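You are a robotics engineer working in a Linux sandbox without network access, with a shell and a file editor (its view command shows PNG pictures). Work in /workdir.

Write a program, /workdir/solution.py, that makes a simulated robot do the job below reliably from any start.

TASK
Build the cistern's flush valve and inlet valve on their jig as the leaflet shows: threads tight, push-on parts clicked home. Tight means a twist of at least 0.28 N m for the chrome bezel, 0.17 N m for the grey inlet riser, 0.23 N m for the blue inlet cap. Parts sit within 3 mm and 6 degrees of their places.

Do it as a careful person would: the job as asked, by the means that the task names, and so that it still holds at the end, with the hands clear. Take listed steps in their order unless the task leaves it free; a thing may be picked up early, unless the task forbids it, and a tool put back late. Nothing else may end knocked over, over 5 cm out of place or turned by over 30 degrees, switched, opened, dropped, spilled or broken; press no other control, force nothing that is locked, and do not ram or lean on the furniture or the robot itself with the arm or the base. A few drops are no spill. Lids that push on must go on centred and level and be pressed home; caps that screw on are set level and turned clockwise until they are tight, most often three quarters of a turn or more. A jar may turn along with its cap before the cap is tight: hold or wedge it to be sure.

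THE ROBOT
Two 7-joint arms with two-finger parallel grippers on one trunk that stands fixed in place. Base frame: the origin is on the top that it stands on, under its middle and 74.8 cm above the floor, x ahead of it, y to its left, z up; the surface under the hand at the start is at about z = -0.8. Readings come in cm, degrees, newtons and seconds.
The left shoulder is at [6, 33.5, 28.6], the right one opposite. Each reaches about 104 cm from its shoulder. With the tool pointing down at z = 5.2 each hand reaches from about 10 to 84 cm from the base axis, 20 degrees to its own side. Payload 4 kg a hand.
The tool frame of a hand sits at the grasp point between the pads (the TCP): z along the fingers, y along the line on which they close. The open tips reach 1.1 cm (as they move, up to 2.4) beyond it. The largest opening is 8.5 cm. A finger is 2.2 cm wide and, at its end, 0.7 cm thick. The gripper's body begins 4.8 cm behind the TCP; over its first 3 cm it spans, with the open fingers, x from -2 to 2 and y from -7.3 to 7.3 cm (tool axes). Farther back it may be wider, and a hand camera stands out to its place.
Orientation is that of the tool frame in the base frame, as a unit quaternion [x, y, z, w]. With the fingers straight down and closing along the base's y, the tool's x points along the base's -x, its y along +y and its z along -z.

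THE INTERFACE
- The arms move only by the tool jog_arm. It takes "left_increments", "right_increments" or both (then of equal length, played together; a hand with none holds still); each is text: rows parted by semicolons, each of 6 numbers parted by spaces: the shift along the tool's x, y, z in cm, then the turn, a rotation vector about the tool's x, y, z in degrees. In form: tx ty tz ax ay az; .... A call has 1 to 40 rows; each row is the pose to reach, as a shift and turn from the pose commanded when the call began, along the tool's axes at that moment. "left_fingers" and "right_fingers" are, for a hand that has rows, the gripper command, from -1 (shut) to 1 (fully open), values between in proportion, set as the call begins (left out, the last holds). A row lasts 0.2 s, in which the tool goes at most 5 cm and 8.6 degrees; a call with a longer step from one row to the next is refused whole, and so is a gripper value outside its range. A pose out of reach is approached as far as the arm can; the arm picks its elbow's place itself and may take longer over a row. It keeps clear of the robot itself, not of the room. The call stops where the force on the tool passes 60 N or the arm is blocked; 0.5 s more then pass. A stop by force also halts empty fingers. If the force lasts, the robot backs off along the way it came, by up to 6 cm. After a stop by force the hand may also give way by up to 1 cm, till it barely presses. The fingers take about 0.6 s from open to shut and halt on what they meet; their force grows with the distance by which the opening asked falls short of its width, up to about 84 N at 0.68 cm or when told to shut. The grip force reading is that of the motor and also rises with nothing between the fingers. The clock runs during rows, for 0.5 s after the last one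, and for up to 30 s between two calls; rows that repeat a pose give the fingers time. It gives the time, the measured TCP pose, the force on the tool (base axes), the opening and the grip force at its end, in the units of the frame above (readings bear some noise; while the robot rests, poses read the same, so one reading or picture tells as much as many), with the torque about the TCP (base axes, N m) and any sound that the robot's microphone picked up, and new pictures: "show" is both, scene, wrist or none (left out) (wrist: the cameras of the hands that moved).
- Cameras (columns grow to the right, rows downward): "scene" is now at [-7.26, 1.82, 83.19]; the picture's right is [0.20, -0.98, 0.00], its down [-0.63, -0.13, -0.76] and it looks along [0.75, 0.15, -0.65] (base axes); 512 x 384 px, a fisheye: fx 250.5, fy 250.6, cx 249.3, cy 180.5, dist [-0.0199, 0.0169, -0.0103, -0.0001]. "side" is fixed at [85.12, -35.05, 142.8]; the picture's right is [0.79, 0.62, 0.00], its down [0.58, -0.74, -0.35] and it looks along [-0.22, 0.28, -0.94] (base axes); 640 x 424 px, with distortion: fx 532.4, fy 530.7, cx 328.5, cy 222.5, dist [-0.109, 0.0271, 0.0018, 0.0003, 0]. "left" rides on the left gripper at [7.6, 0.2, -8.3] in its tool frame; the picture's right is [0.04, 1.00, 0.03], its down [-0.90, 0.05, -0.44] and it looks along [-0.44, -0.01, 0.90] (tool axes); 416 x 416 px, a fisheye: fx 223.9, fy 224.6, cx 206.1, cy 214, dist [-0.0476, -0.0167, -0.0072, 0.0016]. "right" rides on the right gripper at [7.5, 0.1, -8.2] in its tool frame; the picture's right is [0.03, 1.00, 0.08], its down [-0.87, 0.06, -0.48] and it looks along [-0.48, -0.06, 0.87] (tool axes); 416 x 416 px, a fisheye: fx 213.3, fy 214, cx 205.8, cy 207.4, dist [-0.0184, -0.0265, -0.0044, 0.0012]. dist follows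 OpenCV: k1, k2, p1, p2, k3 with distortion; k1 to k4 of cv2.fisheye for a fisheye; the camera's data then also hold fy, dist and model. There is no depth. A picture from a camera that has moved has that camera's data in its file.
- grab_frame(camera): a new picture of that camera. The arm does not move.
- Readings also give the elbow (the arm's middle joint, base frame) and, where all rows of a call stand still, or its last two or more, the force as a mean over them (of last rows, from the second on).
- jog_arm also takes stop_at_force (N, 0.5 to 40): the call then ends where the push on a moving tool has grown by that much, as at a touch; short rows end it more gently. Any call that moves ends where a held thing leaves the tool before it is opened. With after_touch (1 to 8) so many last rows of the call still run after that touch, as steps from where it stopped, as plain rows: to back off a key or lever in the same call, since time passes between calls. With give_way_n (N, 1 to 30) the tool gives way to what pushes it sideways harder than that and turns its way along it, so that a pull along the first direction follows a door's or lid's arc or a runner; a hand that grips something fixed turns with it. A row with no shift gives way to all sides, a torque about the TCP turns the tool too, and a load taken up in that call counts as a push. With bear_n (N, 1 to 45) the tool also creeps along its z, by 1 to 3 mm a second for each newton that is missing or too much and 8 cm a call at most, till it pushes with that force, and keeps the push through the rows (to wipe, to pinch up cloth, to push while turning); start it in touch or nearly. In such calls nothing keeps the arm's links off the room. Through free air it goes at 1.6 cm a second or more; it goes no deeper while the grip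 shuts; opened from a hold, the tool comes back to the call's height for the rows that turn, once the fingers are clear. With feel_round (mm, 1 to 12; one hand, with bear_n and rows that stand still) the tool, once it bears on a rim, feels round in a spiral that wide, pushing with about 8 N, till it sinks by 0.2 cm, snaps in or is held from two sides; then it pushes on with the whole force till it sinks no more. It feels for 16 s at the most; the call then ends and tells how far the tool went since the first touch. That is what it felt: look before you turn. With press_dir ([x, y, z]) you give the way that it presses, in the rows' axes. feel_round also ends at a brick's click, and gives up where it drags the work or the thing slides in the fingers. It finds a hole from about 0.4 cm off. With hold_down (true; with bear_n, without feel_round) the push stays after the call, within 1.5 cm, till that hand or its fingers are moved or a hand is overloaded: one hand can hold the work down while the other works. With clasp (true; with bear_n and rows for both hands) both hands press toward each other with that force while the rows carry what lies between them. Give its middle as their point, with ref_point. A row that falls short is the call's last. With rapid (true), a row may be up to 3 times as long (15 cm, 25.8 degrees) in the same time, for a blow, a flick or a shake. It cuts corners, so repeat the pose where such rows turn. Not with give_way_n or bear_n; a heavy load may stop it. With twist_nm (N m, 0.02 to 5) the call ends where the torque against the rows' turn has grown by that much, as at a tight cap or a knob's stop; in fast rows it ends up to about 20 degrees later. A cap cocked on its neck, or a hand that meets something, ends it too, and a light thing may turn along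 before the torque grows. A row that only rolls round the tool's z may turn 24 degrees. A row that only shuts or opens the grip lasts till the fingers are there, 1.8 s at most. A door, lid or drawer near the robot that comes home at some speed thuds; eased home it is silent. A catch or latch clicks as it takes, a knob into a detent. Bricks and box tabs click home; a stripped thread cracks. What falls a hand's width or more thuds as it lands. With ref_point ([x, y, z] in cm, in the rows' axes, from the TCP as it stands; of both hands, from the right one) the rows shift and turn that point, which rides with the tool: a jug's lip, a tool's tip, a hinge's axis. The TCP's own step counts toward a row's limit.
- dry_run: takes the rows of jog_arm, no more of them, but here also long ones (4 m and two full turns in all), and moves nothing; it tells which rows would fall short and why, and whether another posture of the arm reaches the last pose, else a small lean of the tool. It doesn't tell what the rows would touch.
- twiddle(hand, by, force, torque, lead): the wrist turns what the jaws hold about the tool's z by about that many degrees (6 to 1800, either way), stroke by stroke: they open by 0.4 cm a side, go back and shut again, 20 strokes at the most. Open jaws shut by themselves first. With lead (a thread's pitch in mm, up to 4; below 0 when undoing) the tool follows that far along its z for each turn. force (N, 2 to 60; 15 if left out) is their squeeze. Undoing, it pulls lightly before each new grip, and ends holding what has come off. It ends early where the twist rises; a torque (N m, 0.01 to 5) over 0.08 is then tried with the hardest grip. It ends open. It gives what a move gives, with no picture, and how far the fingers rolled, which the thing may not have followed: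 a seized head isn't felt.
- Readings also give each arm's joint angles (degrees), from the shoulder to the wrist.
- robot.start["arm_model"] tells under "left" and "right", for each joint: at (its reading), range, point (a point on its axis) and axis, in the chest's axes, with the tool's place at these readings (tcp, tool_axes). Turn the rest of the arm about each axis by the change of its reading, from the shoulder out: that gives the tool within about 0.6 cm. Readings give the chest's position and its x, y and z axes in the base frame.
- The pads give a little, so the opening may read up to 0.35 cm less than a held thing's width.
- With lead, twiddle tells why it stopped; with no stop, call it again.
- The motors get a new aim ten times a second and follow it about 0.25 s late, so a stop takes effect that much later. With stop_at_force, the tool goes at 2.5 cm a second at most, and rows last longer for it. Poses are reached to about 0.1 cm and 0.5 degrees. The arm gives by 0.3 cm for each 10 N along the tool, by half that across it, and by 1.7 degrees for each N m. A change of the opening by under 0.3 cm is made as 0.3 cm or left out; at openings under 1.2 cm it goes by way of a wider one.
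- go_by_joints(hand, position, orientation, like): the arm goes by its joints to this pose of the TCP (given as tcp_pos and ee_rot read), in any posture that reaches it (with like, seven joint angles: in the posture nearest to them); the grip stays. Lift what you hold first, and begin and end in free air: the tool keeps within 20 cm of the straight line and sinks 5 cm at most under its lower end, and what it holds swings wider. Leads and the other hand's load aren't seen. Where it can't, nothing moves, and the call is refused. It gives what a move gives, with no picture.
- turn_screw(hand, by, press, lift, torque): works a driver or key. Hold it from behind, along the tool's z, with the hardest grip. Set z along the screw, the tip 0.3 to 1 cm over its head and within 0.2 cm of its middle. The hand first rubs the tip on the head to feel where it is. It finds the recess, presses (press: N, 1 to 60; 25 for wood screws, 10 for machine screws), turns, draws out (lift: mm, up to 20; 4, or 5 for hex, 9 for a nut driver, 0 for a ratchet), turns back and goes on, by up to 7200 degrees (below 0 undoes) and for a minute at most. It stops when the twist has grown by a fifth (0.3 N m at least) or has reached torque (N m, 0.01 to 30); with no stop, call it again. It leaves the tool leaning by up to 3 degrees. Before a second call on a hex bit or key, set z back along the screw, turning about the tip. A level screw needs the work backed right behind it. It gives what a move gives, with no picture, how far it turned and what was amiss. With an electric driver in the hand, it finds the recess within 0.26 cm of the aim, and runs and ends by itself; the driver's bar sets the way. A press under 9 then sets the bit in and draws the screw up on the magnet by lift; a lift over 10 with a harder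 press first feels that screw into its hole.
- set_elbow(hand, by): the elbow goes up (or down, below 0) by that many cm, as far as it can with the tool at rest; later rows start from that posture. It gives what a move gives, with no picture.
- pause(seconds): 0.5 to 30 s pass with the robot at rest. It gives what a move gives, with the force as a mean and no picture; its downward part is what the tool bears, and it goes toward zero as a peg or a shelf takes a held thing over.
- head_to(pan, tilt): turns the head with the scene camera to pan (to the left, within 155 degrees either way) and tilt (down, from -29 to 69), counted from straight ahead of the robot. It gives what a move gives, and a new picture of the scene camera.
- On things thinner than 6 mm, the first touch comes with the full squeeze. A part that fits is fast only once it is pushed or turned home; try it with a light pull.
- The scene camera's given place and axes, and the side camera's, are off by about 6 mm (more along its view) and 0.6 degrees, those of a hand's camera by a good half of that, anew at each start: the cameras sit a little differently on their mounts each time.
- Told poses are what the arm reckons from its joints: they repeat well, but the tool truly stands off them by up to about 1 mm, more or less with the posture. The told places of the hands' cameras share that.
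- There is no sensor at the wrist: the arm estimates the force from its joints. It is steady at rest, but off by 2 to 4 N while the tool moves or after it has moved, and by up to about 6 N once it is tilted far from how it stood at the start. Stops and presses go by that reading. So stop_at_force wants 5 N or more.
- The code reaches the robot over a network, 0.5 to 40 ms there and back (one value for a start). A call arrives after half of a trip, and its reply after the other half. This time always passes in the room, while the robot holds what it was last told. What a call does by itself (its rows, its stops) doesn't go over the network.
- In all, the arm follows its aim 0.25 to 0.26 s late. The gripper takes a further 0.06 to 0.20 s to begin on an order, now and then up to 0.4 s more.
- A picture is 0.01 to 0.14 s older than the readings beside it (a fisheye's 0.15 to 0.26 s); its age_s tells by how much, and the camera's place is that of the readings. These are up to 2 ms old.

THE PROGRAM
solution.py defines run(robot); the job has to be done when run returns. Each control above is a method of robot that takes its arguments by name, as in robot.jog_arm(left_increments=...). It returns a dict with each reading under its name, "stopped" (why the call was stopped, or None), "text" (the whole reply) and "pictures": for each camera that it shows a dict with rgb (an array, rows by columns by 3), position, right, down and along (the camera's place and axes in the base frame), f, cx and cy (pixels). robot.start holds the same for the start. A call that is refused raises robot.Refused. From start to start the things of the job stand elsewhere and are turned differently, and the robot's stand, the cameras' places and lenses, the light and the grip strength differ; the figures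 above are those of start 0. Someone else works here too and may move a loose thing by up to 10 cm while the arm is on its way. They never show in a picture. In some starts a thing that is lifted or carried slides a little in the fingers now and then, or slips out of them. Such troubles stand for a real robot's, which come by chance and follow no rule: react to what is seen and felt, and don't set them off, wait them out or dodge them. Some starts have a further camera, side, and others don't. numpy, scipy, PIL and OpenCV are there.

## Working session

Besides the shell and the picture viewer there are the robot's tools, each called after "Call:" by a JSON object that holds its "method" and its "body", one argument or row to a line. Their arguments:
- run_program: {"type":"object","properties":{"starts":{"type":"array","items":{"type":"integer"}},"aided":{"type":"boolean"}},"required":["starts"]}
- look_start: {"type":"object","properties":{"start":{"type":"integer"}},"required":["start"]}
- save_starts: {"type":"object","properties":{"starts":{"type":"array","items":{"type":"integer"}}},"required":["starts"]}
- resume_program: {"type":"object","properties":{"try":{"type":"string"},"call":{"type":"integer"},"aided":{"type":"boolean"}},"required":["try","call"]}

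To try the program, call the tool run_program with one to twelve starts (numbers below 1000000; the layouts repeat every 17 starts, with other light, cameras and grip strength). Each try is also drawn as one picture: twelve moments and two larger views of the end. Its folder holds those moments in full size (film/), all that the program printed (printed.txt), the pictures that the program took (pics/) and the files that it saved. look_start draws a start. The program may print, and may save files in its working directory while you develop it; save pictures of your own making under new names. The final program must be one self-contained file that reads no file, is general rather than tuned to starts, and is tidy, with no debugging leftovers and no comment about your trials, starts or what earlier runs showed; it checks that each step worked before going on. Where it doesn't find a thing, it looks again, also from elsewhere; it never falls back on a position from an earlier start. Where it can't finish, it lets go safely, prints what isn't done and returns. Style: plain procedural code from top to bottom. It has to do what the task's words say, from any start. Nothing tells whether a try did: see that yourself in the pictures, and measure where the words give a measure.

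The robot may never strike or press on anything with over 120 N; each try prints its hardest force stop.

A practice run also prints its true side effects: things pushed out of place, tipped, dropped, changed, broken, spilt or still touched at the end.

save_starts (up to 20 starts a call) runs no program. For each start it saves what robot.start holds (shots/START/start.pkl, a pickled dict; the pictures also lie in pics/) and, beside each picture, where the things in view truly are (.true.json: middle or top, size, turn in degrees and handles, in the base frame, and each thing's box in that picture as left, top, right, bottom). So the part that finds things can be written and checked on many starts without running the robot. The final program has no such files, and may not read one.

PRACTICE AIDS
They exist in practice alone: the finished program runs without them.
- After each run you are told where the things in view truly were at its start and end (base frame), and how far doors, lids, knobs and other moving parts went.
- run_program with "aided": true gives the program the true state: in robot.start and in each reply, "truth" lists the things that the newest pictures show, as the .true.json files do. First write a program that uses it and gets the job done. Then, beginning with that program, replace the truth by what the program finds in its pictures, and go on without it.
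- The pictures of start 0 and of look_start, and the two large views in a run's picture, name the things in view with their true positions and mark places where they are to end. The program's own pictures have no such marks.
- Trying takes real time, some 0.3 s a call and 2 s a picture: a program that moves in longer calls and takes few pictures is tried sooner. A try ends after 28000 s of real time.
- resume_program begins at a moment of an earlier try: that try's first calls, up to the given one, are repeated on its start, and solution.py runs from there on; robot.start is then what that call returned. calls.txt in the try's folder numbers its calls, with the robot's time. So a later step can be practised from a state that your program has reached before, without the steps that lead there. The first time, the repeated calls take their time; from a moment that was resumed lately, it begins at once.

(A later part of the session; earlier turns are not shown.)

View /tmp/t.png

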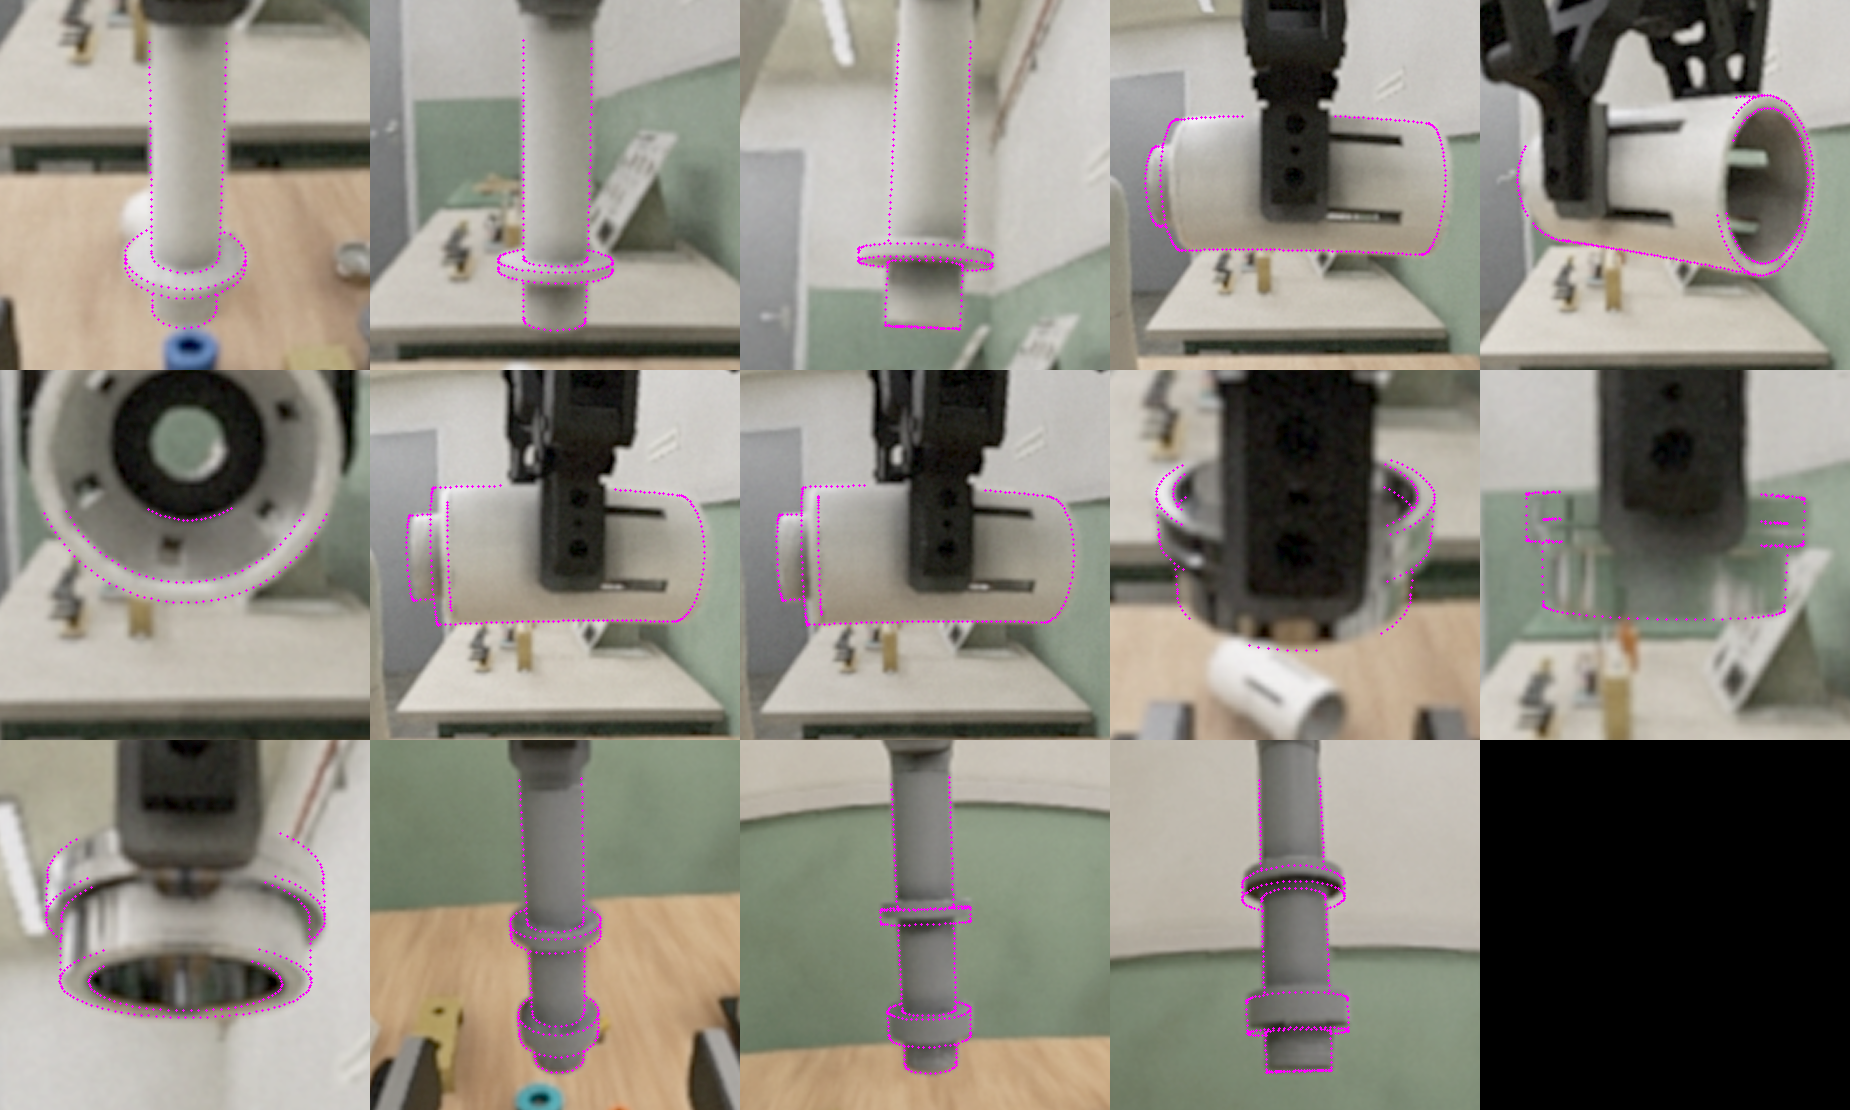

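```bash
cd /workdir && ls dev runs && cat dev/p0_head.py dev/p0b_shapes.py dev/p1_arm.py
```

```text
dev:
base0.py
base1.py
cal005.pkl
cal007.pkl
cal_t.py
e1.py
e2.py
e3.py
e4.py
off.py
p0_head.py
p0b_shapes.py
p1_arm.py
p2_motion.py
p3_see.py
vt.py

runs:
002_start1
003_start1
005_start1
006_start0
007_start10
007_start11
007_start12
007_start13
007_start15
007_start16
007_start17
007_start2
007_start3
007_start4
007_start6
007_start9
"""Builds the cistern's flush valve and inlet valve on their jig.

Lengths are in cm, angles in degrees, forces in N, all in the robot's base frame.
"""
import itertools

import cv2
import numpy as np
from scipy import ndimage
from scipy.spatial.transform import Rotation

HANDS = ("left", "right")
UP = np.array([0.0, 0.0, 1.0])

# What the program knows at the moment: robot, last readings, cameras, bench, jig, parts.
world = {}


class Trouble(Exception):
    """A step did not work."""


# ---------------------------------------------------------------- geometry

def unit(v):
    return v / (np.linalg.norm(v, axis=-1, keepdims=True) + 1e-12)


def wrap(angle):
    return (angle + 180.0) % 360.0 - 180.0


def about(axis, angle):
    """Rotation matrix, or a stack of them, about the axis 'x', 'y' or 'z'."""
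    vector = np.eye(3)["xyz".index(axis)]
    return Rotation.from_rotvec(np.multiply.outer(angle, vector), degrees=True).as_matrix()


def turned(vector):
    return Rotation.from_rotvec(vector, degrees=True).as_matrix()


def turn_of(matrix):
    return Rotation.from_matrix(matrix).as_rotvec(degrees=True)


def angle_between(a, b):
    return np.degrees(np.arctan2(np.linalg.norm(np.cross(a, b)), np.dot(a, b)))


def swing(a, b):
    """The smallest rotation that takes direction a to direction b."""
    pivot = np.cross(a, b)
    if np.linalg.norm(pivot) < 1e-9:
        pivot = np.cross(a, [0.6, 0.8, 0.0])
    return turned(unit(pivot) * angle_between(a, b))


def bearing(v):
    return np.degrees(np.arctan2(v[1], v[0]))


def level(angle):
    """The level direction with this bearing."""
    return np.array([np.cos(np.radians(angle)), np.sin(np.radians(angle)), 0.0])


def tool_axes(heading, lean=0.0):
    """Fingers down, the camera's side toward heading; a lean tips the fingers toward it."""
    return about("z", heading) @ np.diag([1.0, -1.0, -1.0]) @ about("y", lean)


def tip_reach(width):
    """How far the finger tips reach beyond the TCP at this opening."""
    return 2.45 - 5.715 * (1.0 - np.sqrt(1.0 - ((width / 2 - 0.55) / 5.715) ** 2))


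def other(hand):
    return "left" if hand == "right" else "right"


# ---------------------------------------------------------------- the things' shapes

# Each part as a stack of rings from its foot up: (low, high, inner radius, outer radius).
# All things share one size factor, which is measured on the jig.
RINGS = {
    "gasket": [(0, 0.7, 2.2, 2.85)],
    "seat": [(0, 3.0, 1.0, 1.75), (3.0, 3.8, 1.0, 2.9), (3.8, 4.4, 2.08, 2.4)],
    "seal": [(0, 0.7, 1.08, 1.92)],
    "tube": [(0, 1.6, 0.65, 0.95), (1.6, 1.9, 0.65, 1.7), (1.9, 10.4, 0.65, 0.95)],
    "float": [(0, 3.6, 1.1, 2.1)],
    "tower": [(0, 10.0, 2.5, 2.9), (10.0, 10.6, 1.05, 2.9), (10.6, 11.6, 1.05, 1.8)],
    "bezel": [(0, 1.0, 1.85, 2.4), (1.0, 1.3, 0.42, 2.4), (1.3, 1.7, 0.42, 2.7), (1.7, 2.2, 2.38, 2.7)],
    "ring": [(0, 1.5, 1.1, 2.25)],
    "button": [(0, 2.5, 0, 0.32), (2.5, 5.0, 0, 1.0)],
    "riser": [(0, 1.2, 0.7, 1.0), (1.2, 2.2, 0.7, 1.55), (2.2, 5.5, 0.7, 1.0), (5.5, 6.0, 0.7, 1.6),
              (6.0, 13.2, 0.7, 1.0)],
    "cup": [(0, 4.0, 1.15, 2.6)],
    "filter": [(0, 1.8, 0, 0.62), (1.8, 2.7, 0, 1.0), (2.7, 3.3, 0, 0.3)],
    "diaphragm": [(0, 0.9, 0.4, 1.0)],
    "cap": [(0, 2.8, 1.1, 1.7), (2.8, 3.3, 0, 1.7)],
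}

# The jig in its own frame: x from the flush boss to the inlet boss, y toward the leaflet.
# Rings are (x, y, low, high, inner, outer), boxes (x, y, low, high, half length, half width).
FLUSH_X, INLET_X = -4.5, 5.5
JIG = {"rings": [(FLUSH_X, 0, 0.8, 3.2, 1.85, 2.95), (FLUSH_X, 0, 3.2, 3.7, 1.85, 2.1),
                 (INLET_X, 0, 0.8, 3.0, 1.05, 1.8)],
       "boxes": [(0, 0, 0, 0.8, 9.0, 4.9)]}


def shape(name):
    return np.array(RINGS[name], float) * world["scale"]


def length(name):
    return shape(name)[-1, 1]


def body_of(name):
    return {"rings": [(0, 0) + ring for ring in RINGS[name]], "boxes": []}


# ---------------------------------------------------------------- the arms' kinematics

def measure_arm(hand):
    """Link lengths, side offsets and joint senses, from the arm model turned back to zero."""
    start = world["robot"].start
    model = start["arm_model"][hand]
    turn, shift, points, axes = np.eye(3), np.array(start["chest position"], float), [], []
    for at, point, axis in zip(model["at"], np.array(model["point"]), np.array(model["axis"])):
        points.append(turn @ point + shift)
        axes.append(turn @ axis)
        turn = turn @ turned(-at * unit(axis))
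        shift = points[-1] - turn @ point
    tcp = turn @ model["tcp"] + shift
    return {"shoulder": np.array([points[0][0], points[0][1], points[1][2]]),
            "upper": np.array([0.0, points[2][1] - points[0][1], points[3][2] - points[1][2]]),
            "fore": np.array([0.0, points[4][1] - points[2][1], points[5][2] - points[3][2]]),
            "hand": tcp[2] - points[5][2],
            "sense": np.sign(np.sum(axes, axis=1)),
            "tool": np.round(turn @ np.array(model["tool_axes"]).T),
            "range": np.array(model["range"])}


def forward(hand, joints):
    """Elbow, wrist, TCP and tool axes for rows of joint angles."""
    arm = world["arms"][hand]
    q = (np.atleast_2d(joints) * arm["sense"]).T
    turn = about("z", q[0]) @ about("y", q[1])
    elbow = arm["shoulder"] + turn @ arm["upper"]
    turn = turn @ about("z", q[2]) @ about("y", q[3])
    wrist = elbow + turn @ arm["fore"]
    turn = turn @ about("z", q[4]) @ about("y", q[5]) @ about("z", q[6]) @ arm["tool"]
    return elbow, wrist, wrist + arm["hand"] * turn[:, :, 2], turn


def inverse(hand, position, axes, swivel=0.0):
    """Joint angles with the elbow up that give this pose with room to move, or None."""
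    arm = world["arms"][hand]
    upper, fore = arm["upper"], arm["fore"]
    d = position - arm["hand"] * axes[:, 2] - arm["shoulder"]
    a = 2 * upper[2] * fore[2]
    b = 2 * upper[1] * fore[2] * np.sin(np.radians(swivel))
    c = d @ d - upper @ upper - fore @ fore - 2 * upper[1] * fore[1] * np.cos(np.radians(swivel))
    if abs(c) >= np.hypot(a, b):
        return None
    bend = np.degrees(np.arctan2(b, a) + np.arccos(c / np.hypot(a, b)))
    elbow = about("z", swivel) @ about("y", bend)
    v = upper + elbow @ fore
    out = np.hypot(d[0], d[1])
    if out < abs(v[1]) + 6.0:
        return None
    pan = bearing(d) - np.degrees(np.arcsin(v[1] / out))
    lift = np.degrees(np.arctan2(np.sqrt(out ** 2 - v[1] ** 2), d[2]) - np.arctan2(v[0], v[2]))
    m = (about("z", pan) @ about("y", lift) @ elbow).T @ axes @ arm["tool"].T
    roll = bearing(m[:, 2])
    pitch = np.degrees(np.arccos(np.clip(m[2, 2], -1, 1)))
    spin = bearing([-m[2, 0], m[2, 1]])
    if abs(roll) > 110:
        roll, pitch, spin = wrap(roll + 180), -pitch, wrap(spin + 180)
    q = np.array([wrap(pan), lift, swivel, bend, roll, pitch, spin]) * arm["sense"]
    spare = np.array([[50, 50], [10, 10], [10, 10], [16, 4], [10, 10], [6, 6], [12, 12]])
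    if np.any(q < arm["range"][:, 0] + spare[:, 0]) or np.any(q > arm["range"][:, 1] - spare[:, 1]):
        return None
    return q
```

```bash
cd /workdir && cat dev/p2_motion.py dev/p3_see.py
```

```text
# ---------------------------------------------------------------- keeping clear of things

def hand_balls(width):
    """Balls (x, y, z, radius) in the tool frame that stand for fingers, gripper and cameras."""
    half, tip = width / 2, tip_reach(width)
    balls = [(8.3, 0, -10, 2.3), (5.3, 0, -11.5, 1.3), (-4.2, 0, -10, 2.6), (0, 0, -6.8, 2.0),
             (0, 0, -11.5, 3.9), (0, 0, -17, 4.7), (0, 0, -22, 4.7), (0, 0, -27, 4.9), (6.2, 0, -16, 2.5)]
    for s in (-1, 1):
        balls += [(x, s * (half + 0.37), tip - 0.37, 0.37) for x in (-0.75, -0.25, 0.25, 0.75)]
        balls += [(x, s * (half + 0.55), tip - back, 0.6) for x in (-0.55, 0.55) for back in (1.1, 1.9, 2.7)]
        balls += [(0, s * (half + 0.8), tip - 3.6, 1.1), (0, s * (half + 1.4), tip - 5.2, 1.7),
                  (0, s * (half / 2 + 3.4), -5.5, 1.9), (0, s * 5.5, -7.5, 2.0),
                  (0, s * 2.2, -6.8, 2.0), (6.2, s * 3.0, -16, 2.5)]
    return np.array(balls, float)


def part_balls(name, foot, axis):
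    """Balls along a part's axis that cover it."""
    balls = []
    for low, high, _, radius in shape(name):
        for z in np.linspace(low, high, int((high - low) / radius) + 2):
            balls.append(np.r_[foot + z * axis, radius])
    return np.array(balls)


def placed(balls, position, axes):
    """Tool-frame balls in the base frame, for one pose or a stack of poses."""
    centres = balls[:, :3] @ np.swapaxes(axes, -1, -2) + np.asarray(position)[..., None, :]
    radii = np.broadcast_to(balls[:, 3:], centres.shape[:-1] + (1,))
    return np.concatenate([centres, radii], axis=-1).reshape(-1, 4)


def limb_balls(hand, joints):
    elbow, wrist, _, _ = forward(hand, joints)
    shoulder = world["arms"][hand]["shoulder"]
    centres = np.vstack([elbow + s * (end - elbow) for end in (shoulder, wrist) for s in np.linspace(0, 1, 6)])
    return np.c_[centres, np.full(len(centres), 5.8)]


def block(centre, axes, half):
    return np.array(centre, float), axes, np.array(half, float), False


def drum(start, end, radius):
    start, end = np.array(start, float), np.array(end, float)
    half = np.array([radius, radius, np.linalg.norm(end - start) / 2])
    return (start + end) / 2, swing(UP, unit(end - start)), half, True


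def part_solids(name, foot, axis):
    return [drum(foot + low * axis, foot + high * axis, radius) for low, high, _, radius in shape(name)]


def obstacles(hand, ignore=()):
    """All that this hand has to keep clear of, but for the bench top."""
    solids = [drum([0, 0, -2], [0, 0, 17], 6.5), drum([-4, 0, 10], [-24, 0, 85], 6.0)]
    solids += world["fixtures"]
    for name, part in world["parts"].items():
        if name not in ignore:
            solids += part_solids(name, part["foot"], part["axis"])
    mate = other(hand)
    shoulder = world["arms"][mate]["shoulder"]
    elbow, wrist, tcp, _ = forward(mate, joints_of(mate))
    solids += [drum(shoulder * [1, 1, 0] - UP, shoulder, 6.0), drum(shoulder, elbow[0], 6.5),
               drum(elbow[0], wrist[0], 7.0), drum(wrist[0], tcp[0], 9.0),
               block(shoulder * [1, 1, 0], np.eye(3), [5.5, 5.5, 1.0])]
    return solids


def gaps(balls, solids):
    """For each ball its distance from the nearest solid."""
    nearest = np.full(len(balls), 99.0)
    for centre, axes, half, is_round in solids:
        local = np.abs((balls[:, :3] - centre) @ axes)
        if is_round:
            local[:, 0], local[:, 1] = np.hypot(local[:, 0], local[:, 1]), 0.0
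        over = local - half
        distance = np.linalg.norm(np.maximum(over, 0), axis=1) + np.minimum(over.max(axis=1), 0)
        nearest = np.minimum(nearest, distance)
    return nearest - balls[:, 3]


def arm_gap(hand, joints, solids):
    """The least distance of arm, hand and load from the solids and the bench in these postures."""
    _, _, tcp, axes = forward(hand, joints)
    own = hand_balls(opening(hand))
    load = world["held"].get(hand)
    if load:
        own = np.vstack([own, part_balls(load["name"], load["foot"], load["axis"])])
    balls = np.vstack([placed(own, tcp, axes), limb_balls(hand, joints)])
    return min(gaps(balls, solids).min(), (balls[:, 2] - balls[:, 3]).min() - world["bench"])


# ---------------------------------------------------------------- moving

def note(reply):
    """Keeps the readings of a reply; a part that has left the hand is trouble."""
    world["now"] = reply
    if "left the tool" in (reply["stopped"] or "") and world["held"]:
        raise Trouble("the part slipped out of the fingers")
    return reply


def pose_of(hand):
    now = world["now"]
    return np.array(now[hand + "_tcp_pos"], float), Rotation.from_quat(now[hand + "_ee_rot"]).as_matrix()


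def joints_of(hand):
    return np.array(world["now"][hand + "_joint angles"], float)


def force_on(hand):
    return np.array(world["now"][hand + "_contact_force"], float)


def opening(hand):
    return world["now"][hand + "_width"]


def wait(seconds=0.5):
    return note(world["robot"].pause(seconds=seconds))


def play(hand, rows, width=None, **options):
    """Plays rows of shifts and turns that are given in base axes."""
    axes = pose_of(hand)[1]
    rows = np.asarray(rows, float)
    rows = np.c_[rows[:, :3] @ axes, rows[:, 3:] @ axes]
    options[hand + "_increments"] = "; ".join(" ".join("%.4f" % v for v in row) for row in rows)
    if width is not None:
        options[hand + "_fingers"] = float(np.clip(width / 4.25 - 1, -1, 1))
    try:
        return note(world["robot"].jog_arm(**options))
    except world["robot"].Refused as refusal:
        raise Trouble("a move was refused: %s" % refusal)


def shift(hand, by, turn=(0, 0, 0), step=3.0, hold=0, **options):
    """A straight move, in rows of at most step cm, with so many still rows at its end."""
    count = int(np.clip(np.ceil(max(np.linalg.norm(by) / step, np.linalg.norm(turn) / 6.0)), 1, 40 - hold))
    share = np.r_[np.arange(1, count + 1) / count, np.ones(hold)]
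    return play(hand, np.outer(share, np.r_[by, turn]), **options)


def glide(hand, position, axes=None, **options):
    """A straight move to a pose."""
    here, facing = pose_of(hand)
    turn = np.zeros(3) if axes is None else turn_of(axes @ facing.T)
    return shift(hand, position - here, turn, **options)


def set_fingers(hand, width):
    return play(hand, np.zeros((2, 6)), width=width)


def go_joints(hand, goal):
    """Goes along the straight line in joint space, in pieces."""
    start = joints_of(hand)
    pieces = int(np.abs(goal - start)[:6].max() // 50) + 1
    for piece in range(1, pieces + 1):
        joints = start + (goal - start) * piece / pieces
        _, _, tcp, axes = forward(hand, joints)
        try:
            reply = note(world["robot"].go_by_joints(
                hand=hand, position=tcp[0].tolist(), like=joints.tolist(),
                orientation=Rotation.from_matrix(axes[0]).as_quat().tolist()))
        except world["robot"].Refused as refusal:
            raise Trouble("a way by the joints was refused: %s" % refusal)
        if reply["stopped"]:
            raise Trouble("the arm was stopped on its way: %s" % reply["stopped"])


def raised(hand, joints, height):
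    """The posture that holds the tool as it is, but at least this high; drawn in if need be."""
    _, _, tcp, axes = forward(hand, joints)
    if tcp[0, 2] >= height:
        return joints
    arm = world["arms"][hand]
    inward = unit((arm["shoulder"] - tcp[0]) * [1, 1, 0])
    for draw in (0, 3, 6, 10, 15, 20):
        spot = np.r_[tcp[0, :2], height] + draw * inward
        posture = inverse(hand, spot, axes[0], joints[2] * arm["sense"][2])
        if posture is not None:
            return posture
    return None


def route(hand, goal):
    """Takes the arm to a posture by the lowest way that stays clear of everything known."""
    start = joints_of(hand)
    solids = obstacles(hand)
    wanted = min(2.5, arm_gap(hand, start, solids) - 0.2, arm_gap(hand, goal, solids) - 0.2)
    best_gap, best_way = -np.inf, None
    for height in (-10, 12, 18, 24, 30, 36, 42, 50):
        way = [start, raised(hand, start, height), raised(hand, goal, height), goal]
        if any(stop is None for stop in way):
            continue
        samples = np.vstack([np.linspace(a, b, int(np.abs(b - a).max() / 2.5) + 2) for a, b in zip(way, way[1:])])
        gap = arm_gap(hand, samples, solids)
        if gap > best_gap:
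            best_gap, best_way = gap, way
        if gap >= wanted:
            break
    if best_gap < min(wanted, 0.3):
        raise Trouble("there is no clear way for the %s arm" % hand)
    for a, b in zip(best_way, best_way[1:]):
        if np.abs(b - a).max() > 0.2:
            go_joints(hand, b)


def park(hand):
    """Stands the arm up over its own base, out of the other's way."""
    goal = np.array([0.0, -12.0, 0.0, 70.0, 0.0, 95.0, 0.0])
    if np.abs(joints_of(hand) - goal).max() > 5:
        route(hand, goal)


def travel(hand, position, axes, swivel=0.0):
    goal = inverse(hand, position, axes, swivel)
    if goal is None:
        raise Trouble("the %s hand does not reach %s" % (hand, np.round(position, 1)))
    park(other(hand))
    route(hand, goal)


# ---------------------------------------------------------------- pictures

def project(view, points):
    """Pixels of base-frame points in a hand camera's fisheye picture."""
    local = (points - view["eye"]) @ view["axes"]
    out = np.hypot(local[..., 0], local[..., 1]) + 1e-9
    angle = np.arctan2(out, local[..., 2])
    k, square = view["dist"], angle * angle
    bent = angle * (1 + square * (k[0] + square * (k[1] + square * (k[2] + square * k[3]))))
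    bent = np.where(angle > 1.25, 10.0, bent)
    return local[..., :2] * (bent / out)[..., None] * view["focal"] + view["centre"]


def sample(image, pixels):
    """Interpolated values at pixels of any array shape; zero outside the image."""
    flat = pixels.reshape(-1, 2).astype(np.float32)
    grid = np.zeros((len(flat) // 256 + 1, 256, 2), np.float32)
    grid.reshape(-1, 2)[:len(flat)] = flat
    values = cv2.remap(image, grid, None, cv2.INTER_LINEAR)
    return values.reshape((-1,) + image.shape[2:])[:len(flat)].reshape(pixels.shape[:-1] + image.shape[2:])


def blur(image, sigma):
    return cv2.GaussianBlur(image, (0, 0), sigma)


def mount(view, error):
    """Sets a view's true place from the told one and the error of the camera's mount."""
    view["eye"] = view["told_eye"] + view["told_axes"] @ error[:3]
    view["axes"] = view["told_axes"] @ turned(error[3:6])


def mask_gripper(view):
    """Marks the pixels that show the room, not the own gripper or the lens's dark border."""
    rows, columns = np.indices(view["log"].shape[:2])
    free = (np.hypot(columns - view["centre"][0], rows - view["centre"][1]) < 1.04 * view["focal"][0]).astype(np.uint8)
    half, tip = view["width"] / 2, tip_reach(view["width"])
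    pad = [(x, y, z) for x in (-1.15, 1.15) for y in (half, half + 1.1) for z in (tip, tip - 4)]
    joint = [(x, y, z) for x in (-2, 2) for y in (half - 0.1, half + 3.4) for z in (tip - 3.9, tip - 6)]
    knuckle = [(x, y, -8.0) for x in (-2, 2) for y in (0.3, 4.0, 7.6)]
    palm = [(x, y, z) for x in (-3, 0, 3) for y in (0, 2, 4) for z in (-5.5, -9)]
    for corners, side in itertools.product((pad, joint + knuckle, palm), (-1, 1)):
        corners = np.array(corners) * [1, side, 1]
        between = (corners[:, None] + (corners - corners[:, None]) * np.linspace(0, 1, 9)[:, None, None, None])
        pixels = project(view, between.reshape(-1, 3) @ view["tool"].T + view["tcp"])
        pixels = pixels[np.abs(pixels - view["centre"]).max(axis=1) < 600]
        if len(pixels) > 2:
            cv2.fillConvexPoly(free, cv2.convexHull(np.round(pixels).astype(np.int32)), 0)
    view["free"] = cv2.erode(free, np.ones((3, 3), np.uint8), borderValue=0).astype(np.float32)


def make_view(hand, picture):
    """A picture with its camera, in log colours, and the direction of the edge at each pixel."""
    log = np.log(picture["rgb"].astype(np.float32) + 12.0)
    smooth = blur(log, 0.7)
    dx, dy = cv2.Sobel(smooth, cv2.CV_32F, 1, 0) / 8, cv2.Sobel(smooth, cv2.CV_32F, 0, 1) / 8
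    xx, yy, xy = (dx * dx).mean(axis=2), (dy * dy).mean(axis=2), (dx * dy).mean(axis=2)
    floor = 0.02 ** 2 + (1.2 * np.exp(-smooth.mean(axis=2))) ** 2
    tcp, tool = pose_of(hand)
    view = {"hand": hand, "tcp": tcp, "tool": tool, "width": opening(hand), "log": log,
            "tone": blur(picture["rgb"].astype(np.float32), 0.6),
            "edge": np.dstack([xx - yy, 2 * xy]) / (xx + yy + floor)[..., None],
            "told_eye": np.array(picture["position"], float),
            "told_axes": np.column_stack([picture["right"], picture["down"], picture["along"]]),
            "focal": np.array([picture["f"], picture["fy"]]),
            "centre": np.array([picture["cx"], picture["cy"]]), "dist": picture["dist"]}
    mount(view, world["mounts"][hand])
    mask_gripper(view)
    return view


def look(hand):
    """A picture from this hand's camera, once the arm has come to rest."""
    wait()
    return make_view(hand, world["robot"].grab_frame(camera=hand)["pictures"][hand])


# ---------------------------------------------------------------- fitting shapes to edges

def hidden(body, points, eye):
    """Which points the body hides from the eye; all in the body's frame."""
    ray = eye - points
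    ray = np.where(np.abs(ray) < 1e-9, 1e-9, ray)
    result = np.zeros(len(points), bool)
    skin = 0.025

    def span(axis, low, high):
        a, b = (low - points[:, axis]) / ray[:, axis], (high - points[:, axis]) / ray[:, axis]
        return np.minimum(a, b), np.maximum(a, b)

    for x, y, low, high, inner, outer in body["rings"]:
        enter, leave = span(2, low + skin, high - skin)
        flat = points[:, :2] - (x, y)
        a, b, c = (ray[:, :2] ** 2).sum(axis=1), (flat * ray[:, :2]).sum(axis=1), (flat ** 2).sum(axis=1)
        root = np.sqrt(np.maximum(b * b - a * (c - (outer - skin) ** 2), 0))
        enter = np.maximum(np.maximum(enter, (-b - root) / a), 0)
        leave = np.minimum(np.minimum(leave, (-b + root) / a), 1)
        farthest = np.maximum(c + enter * (2 * b + enter * a), c + leave * (2 * b + leave * a))
        result |= (enter < leave) & (farthest > (inner + skin) ** 2)
    for x, y, low, high, half_x, half_y in body["boxes"]:
        spans = np.array([span(0, x - half_x + skin, x + half_x - skin), span(1, y - half_y + skin, y + half_y - skin),
                          span(2, low + skin, high - skin)])
        result |= np.maximum(spans[:, 0].max(axis=0), 0) < np.minimum(spans[:, 1].min(axis=0), 1)
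    return result


def outline(body, eye, spacing):
    """Points on the edges and contours that the eye sees of a body, and their directions."""
    points, tangents = [], []

    def line(start, end):
        count = int(np.ceil(np.linalg.norm(np.subtract(end, start)) / spacing))
        points.append(np.linspace(start, end, 2 * count + 1)[1::2])
        tangents.append(np.tile(unit(np.subtract(end, start)), (count, 1)))

    circles = [(x, y, z, r) for x, y, low, high, inner, outer in body["rings"]
               for z in (low, high) for r in (inner, outer) if r > 0]
    for x, y, z, r in circles:
        if circles.count((x, y, z, r)) == 1:
            t = np.linspace(0, 2 * np.pi, max(8, int(2 * np.pi * r / spacing)), endpoint=False)
            points.append(np.c_[x + r * np.cos(t), y + r * np.sin(t), np.full(len(t), z)])
            tangents.append(np.c_[-np.sin(t), np.cos(t), np.zeros(len(t))])
    for x, y, low, high, _, outer in body["rings"]:
        away = eye[:2] - (x, y)
        if np.linalg.norm(away) > 1.3 * outer:
            for side in (-1, 1):
                touch = (x, y, 0) + outer * level(bearing(away) + side * np.degrees(np.arccos(outer / np.linalg.norm(away))))
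                line(touch + low * UP, touch + high * UP)
    for x, y, _, high, half_x, half_y in body["boxes"]:
        corners = [(x + a * half_x, y + b * half_y, high) for a, b in ((-1, -1), (1, -1), (1, 1), (-1, 1))]
        for i in range(4):
            line(corners[i - 1], corners[i])
    points, tangents = np.vstack(points), np.vstack(tangents)
    seen = ~hidden(body, points, eye)
    return points[seen], tangents[seen]


def pose_from(part):
    """A part's place as (origin, axes, scale)."""
    return part["foot"], swing(UP, part["axis"]), world["scale"]


def to_body(pose, points):
    return (points - pose[0]) @ pose[1] / pose[2]


def from_body(pose, points):
    return pose[0] + pose[2] * np.asarray(points, float) @ pose[1].T


def in_sight(view, points, screens):
    """Which points neither the gripper nor any of the screens, pairs of body and pose, hides."""
    seen = sample(view["free"], project(view, points)) > 0.99
    for body, pose in screens:
        seen &= ~hidden(body, to_body(pose, points), to_body(pose, view["eye"]))
    return seen


def seen_edges(view, body, pose, screens=(), pixels_apart=3.0):
    """The body's edge points in sight, their pixels, and their normals in the picture."""
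    eye = to_body(pose, view["eye"])
    points, tangents = outline(body, eye, pixels_apart * np.linalg.norm(eye) / view["focal"][0])
    points, tangents = from_body(pose, points), tangents @ pose[1].T
    seen = in_sight(view, points, screens)
    points, tangents = points[seen], tangents[seen]
    pixels = project(view, points)
    along = unit(project(view, points + 0.01 * tangents) - pixels)
    return points, pixels, along[:, ::-1] * [-1, 1]


def edge_match(view, pixels, normals):
    """From -1 to 1 for each pixel: how clearly an edge with this normal passes there."""
    doubled = np.c_[normals[:, 0] ** 2 - normals[:, 1] ** 2, 2 * normals[:, 0] * normals[:, 1]]
    return (sample(view["edge"], pixels) * doubled).sum(axis=-1)


def edge_score(views, body, pose, screens=()):
    matches = [edge_match(view, *seen_edges(view, body, pose, screens)[1:]) for view in views]
    matches = np.concatenate(matches)
    return matches.sum() / (len(matches) + 5)


def nearest_edges(view, pixels, normals, reach):
    """How far along each normal the likeliest edge lies, and how far it can be trusted."""
    offsets = np.arange(-reach - 1.0, reach + 1.01, 0.5)
    spots = pixels[:, None] + offsets[:, None] * normals[:, None]
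    along = (normals[:, ::-1] * [-1, 1])[:, None]
    profile = np.mean([sample(view["tone"], spots + s * along) for s in (-1, 0, 1)], axis=0)
    slope = np.linalg.norm(profile[:, 2:] - profile[:, :-2], axis=2)
    offsets = offsets[1:-1]
    peak = np.zeros_like(slope, bool)
    peak[:, 1:-1] = (slope[:, 1:-1] >= slope[:, :-2]) & (slope[:, 1:-1] > slope[:, 2:])
    peak &= sample(view["free"], spots[:, 1:-1]) > 0.99
    clear = slope / (slope + 6.0 + 0.06 * profile[:, 1:-1].mean(axis=2))
    best = np.clip(np.argmax(peak * clear * np.exp(-0.5 * (offsets / reach) ** 2), axis=1), 1, len(offsets) - 2)
    row = np.arange(len(pixels))
    before, at, after = slope[row, best - 1], slope[row, best], slope[row, best + 1]
    fine = 0.25 * (before - after) / np.minimum(before - 2 * at + after, -1e-6)
    return offsets[best] + np.clip(fine, -0.25, 0.25), peak[row, best] * clear[row, best] ** 2


def fit(views, body, pose, doubt, screens=(), frame=None, pivot=None, reaches=(4, 3, 2, 1.5, 1.5)):
    """Moves a body onto the edges in the views.

    doubt holds seven standard deviations of the first guess: the shift and the turn about
    the pivot, both along the frame's axes, and the share by which its size may be off.
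    """
    frame = np.eye(3) if frame is None else frame
    pivot = pose[0] if pivot is None else pivot
    doubt = np.array(doubt, float)
    change, now = np.zeros(7), pose
    for reach in reaches:
        slopes, misses, trusts = [], [], []
        for view in views:
            points, pixels, normals = seen_edges(view, body, now, screens)
            miss, trust = nearest_edges(view, pixels, normals, reach)
            pull = np.stack([((project(view, points + 0.01 * e) - pixels) * normals).sum(axis=1) / 0.01
                             for e in np.eye(3)], axis=1)
            arm = points - pivot - frame @ change[:3]
            slopes.append(np.c_[pull @ frame, np.radians(np.cross(arm, pull) @ frame), (pull * arm).sum(axis=1)])
            misses.append(miss)
            trusts.append(trust)
        slopes, misses, trusts = np.vstack(slopes), np.concatenate(misses), np.concatenate(trusts)
        misses, slopes = misses + slopes @ change, slopes * doubt
        guess = change / np.maximum(doubt, 1e-12)
        for width in (0.6 * reach, 0.4 * reach, 0.3 * reach):
            weight = trusts / (1 + ((misses - slopes @ guess) / width) ** 2) ** 2 / (0.5 * reach) ** 2
            guess = np.linalg.solve((slopes.T * weight) @ slopes + np.eye(7), (slopes.T * weight) @ misses)
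        change = guess * doubt
        turn, size = turned(frame @ change[3:6]), 1 + change[6]
        now = (pivot + frame @ change[:3] + size * turn @ (pose[0] - pivot), turn @ pose[1], pose[2] * size)
    return now
```

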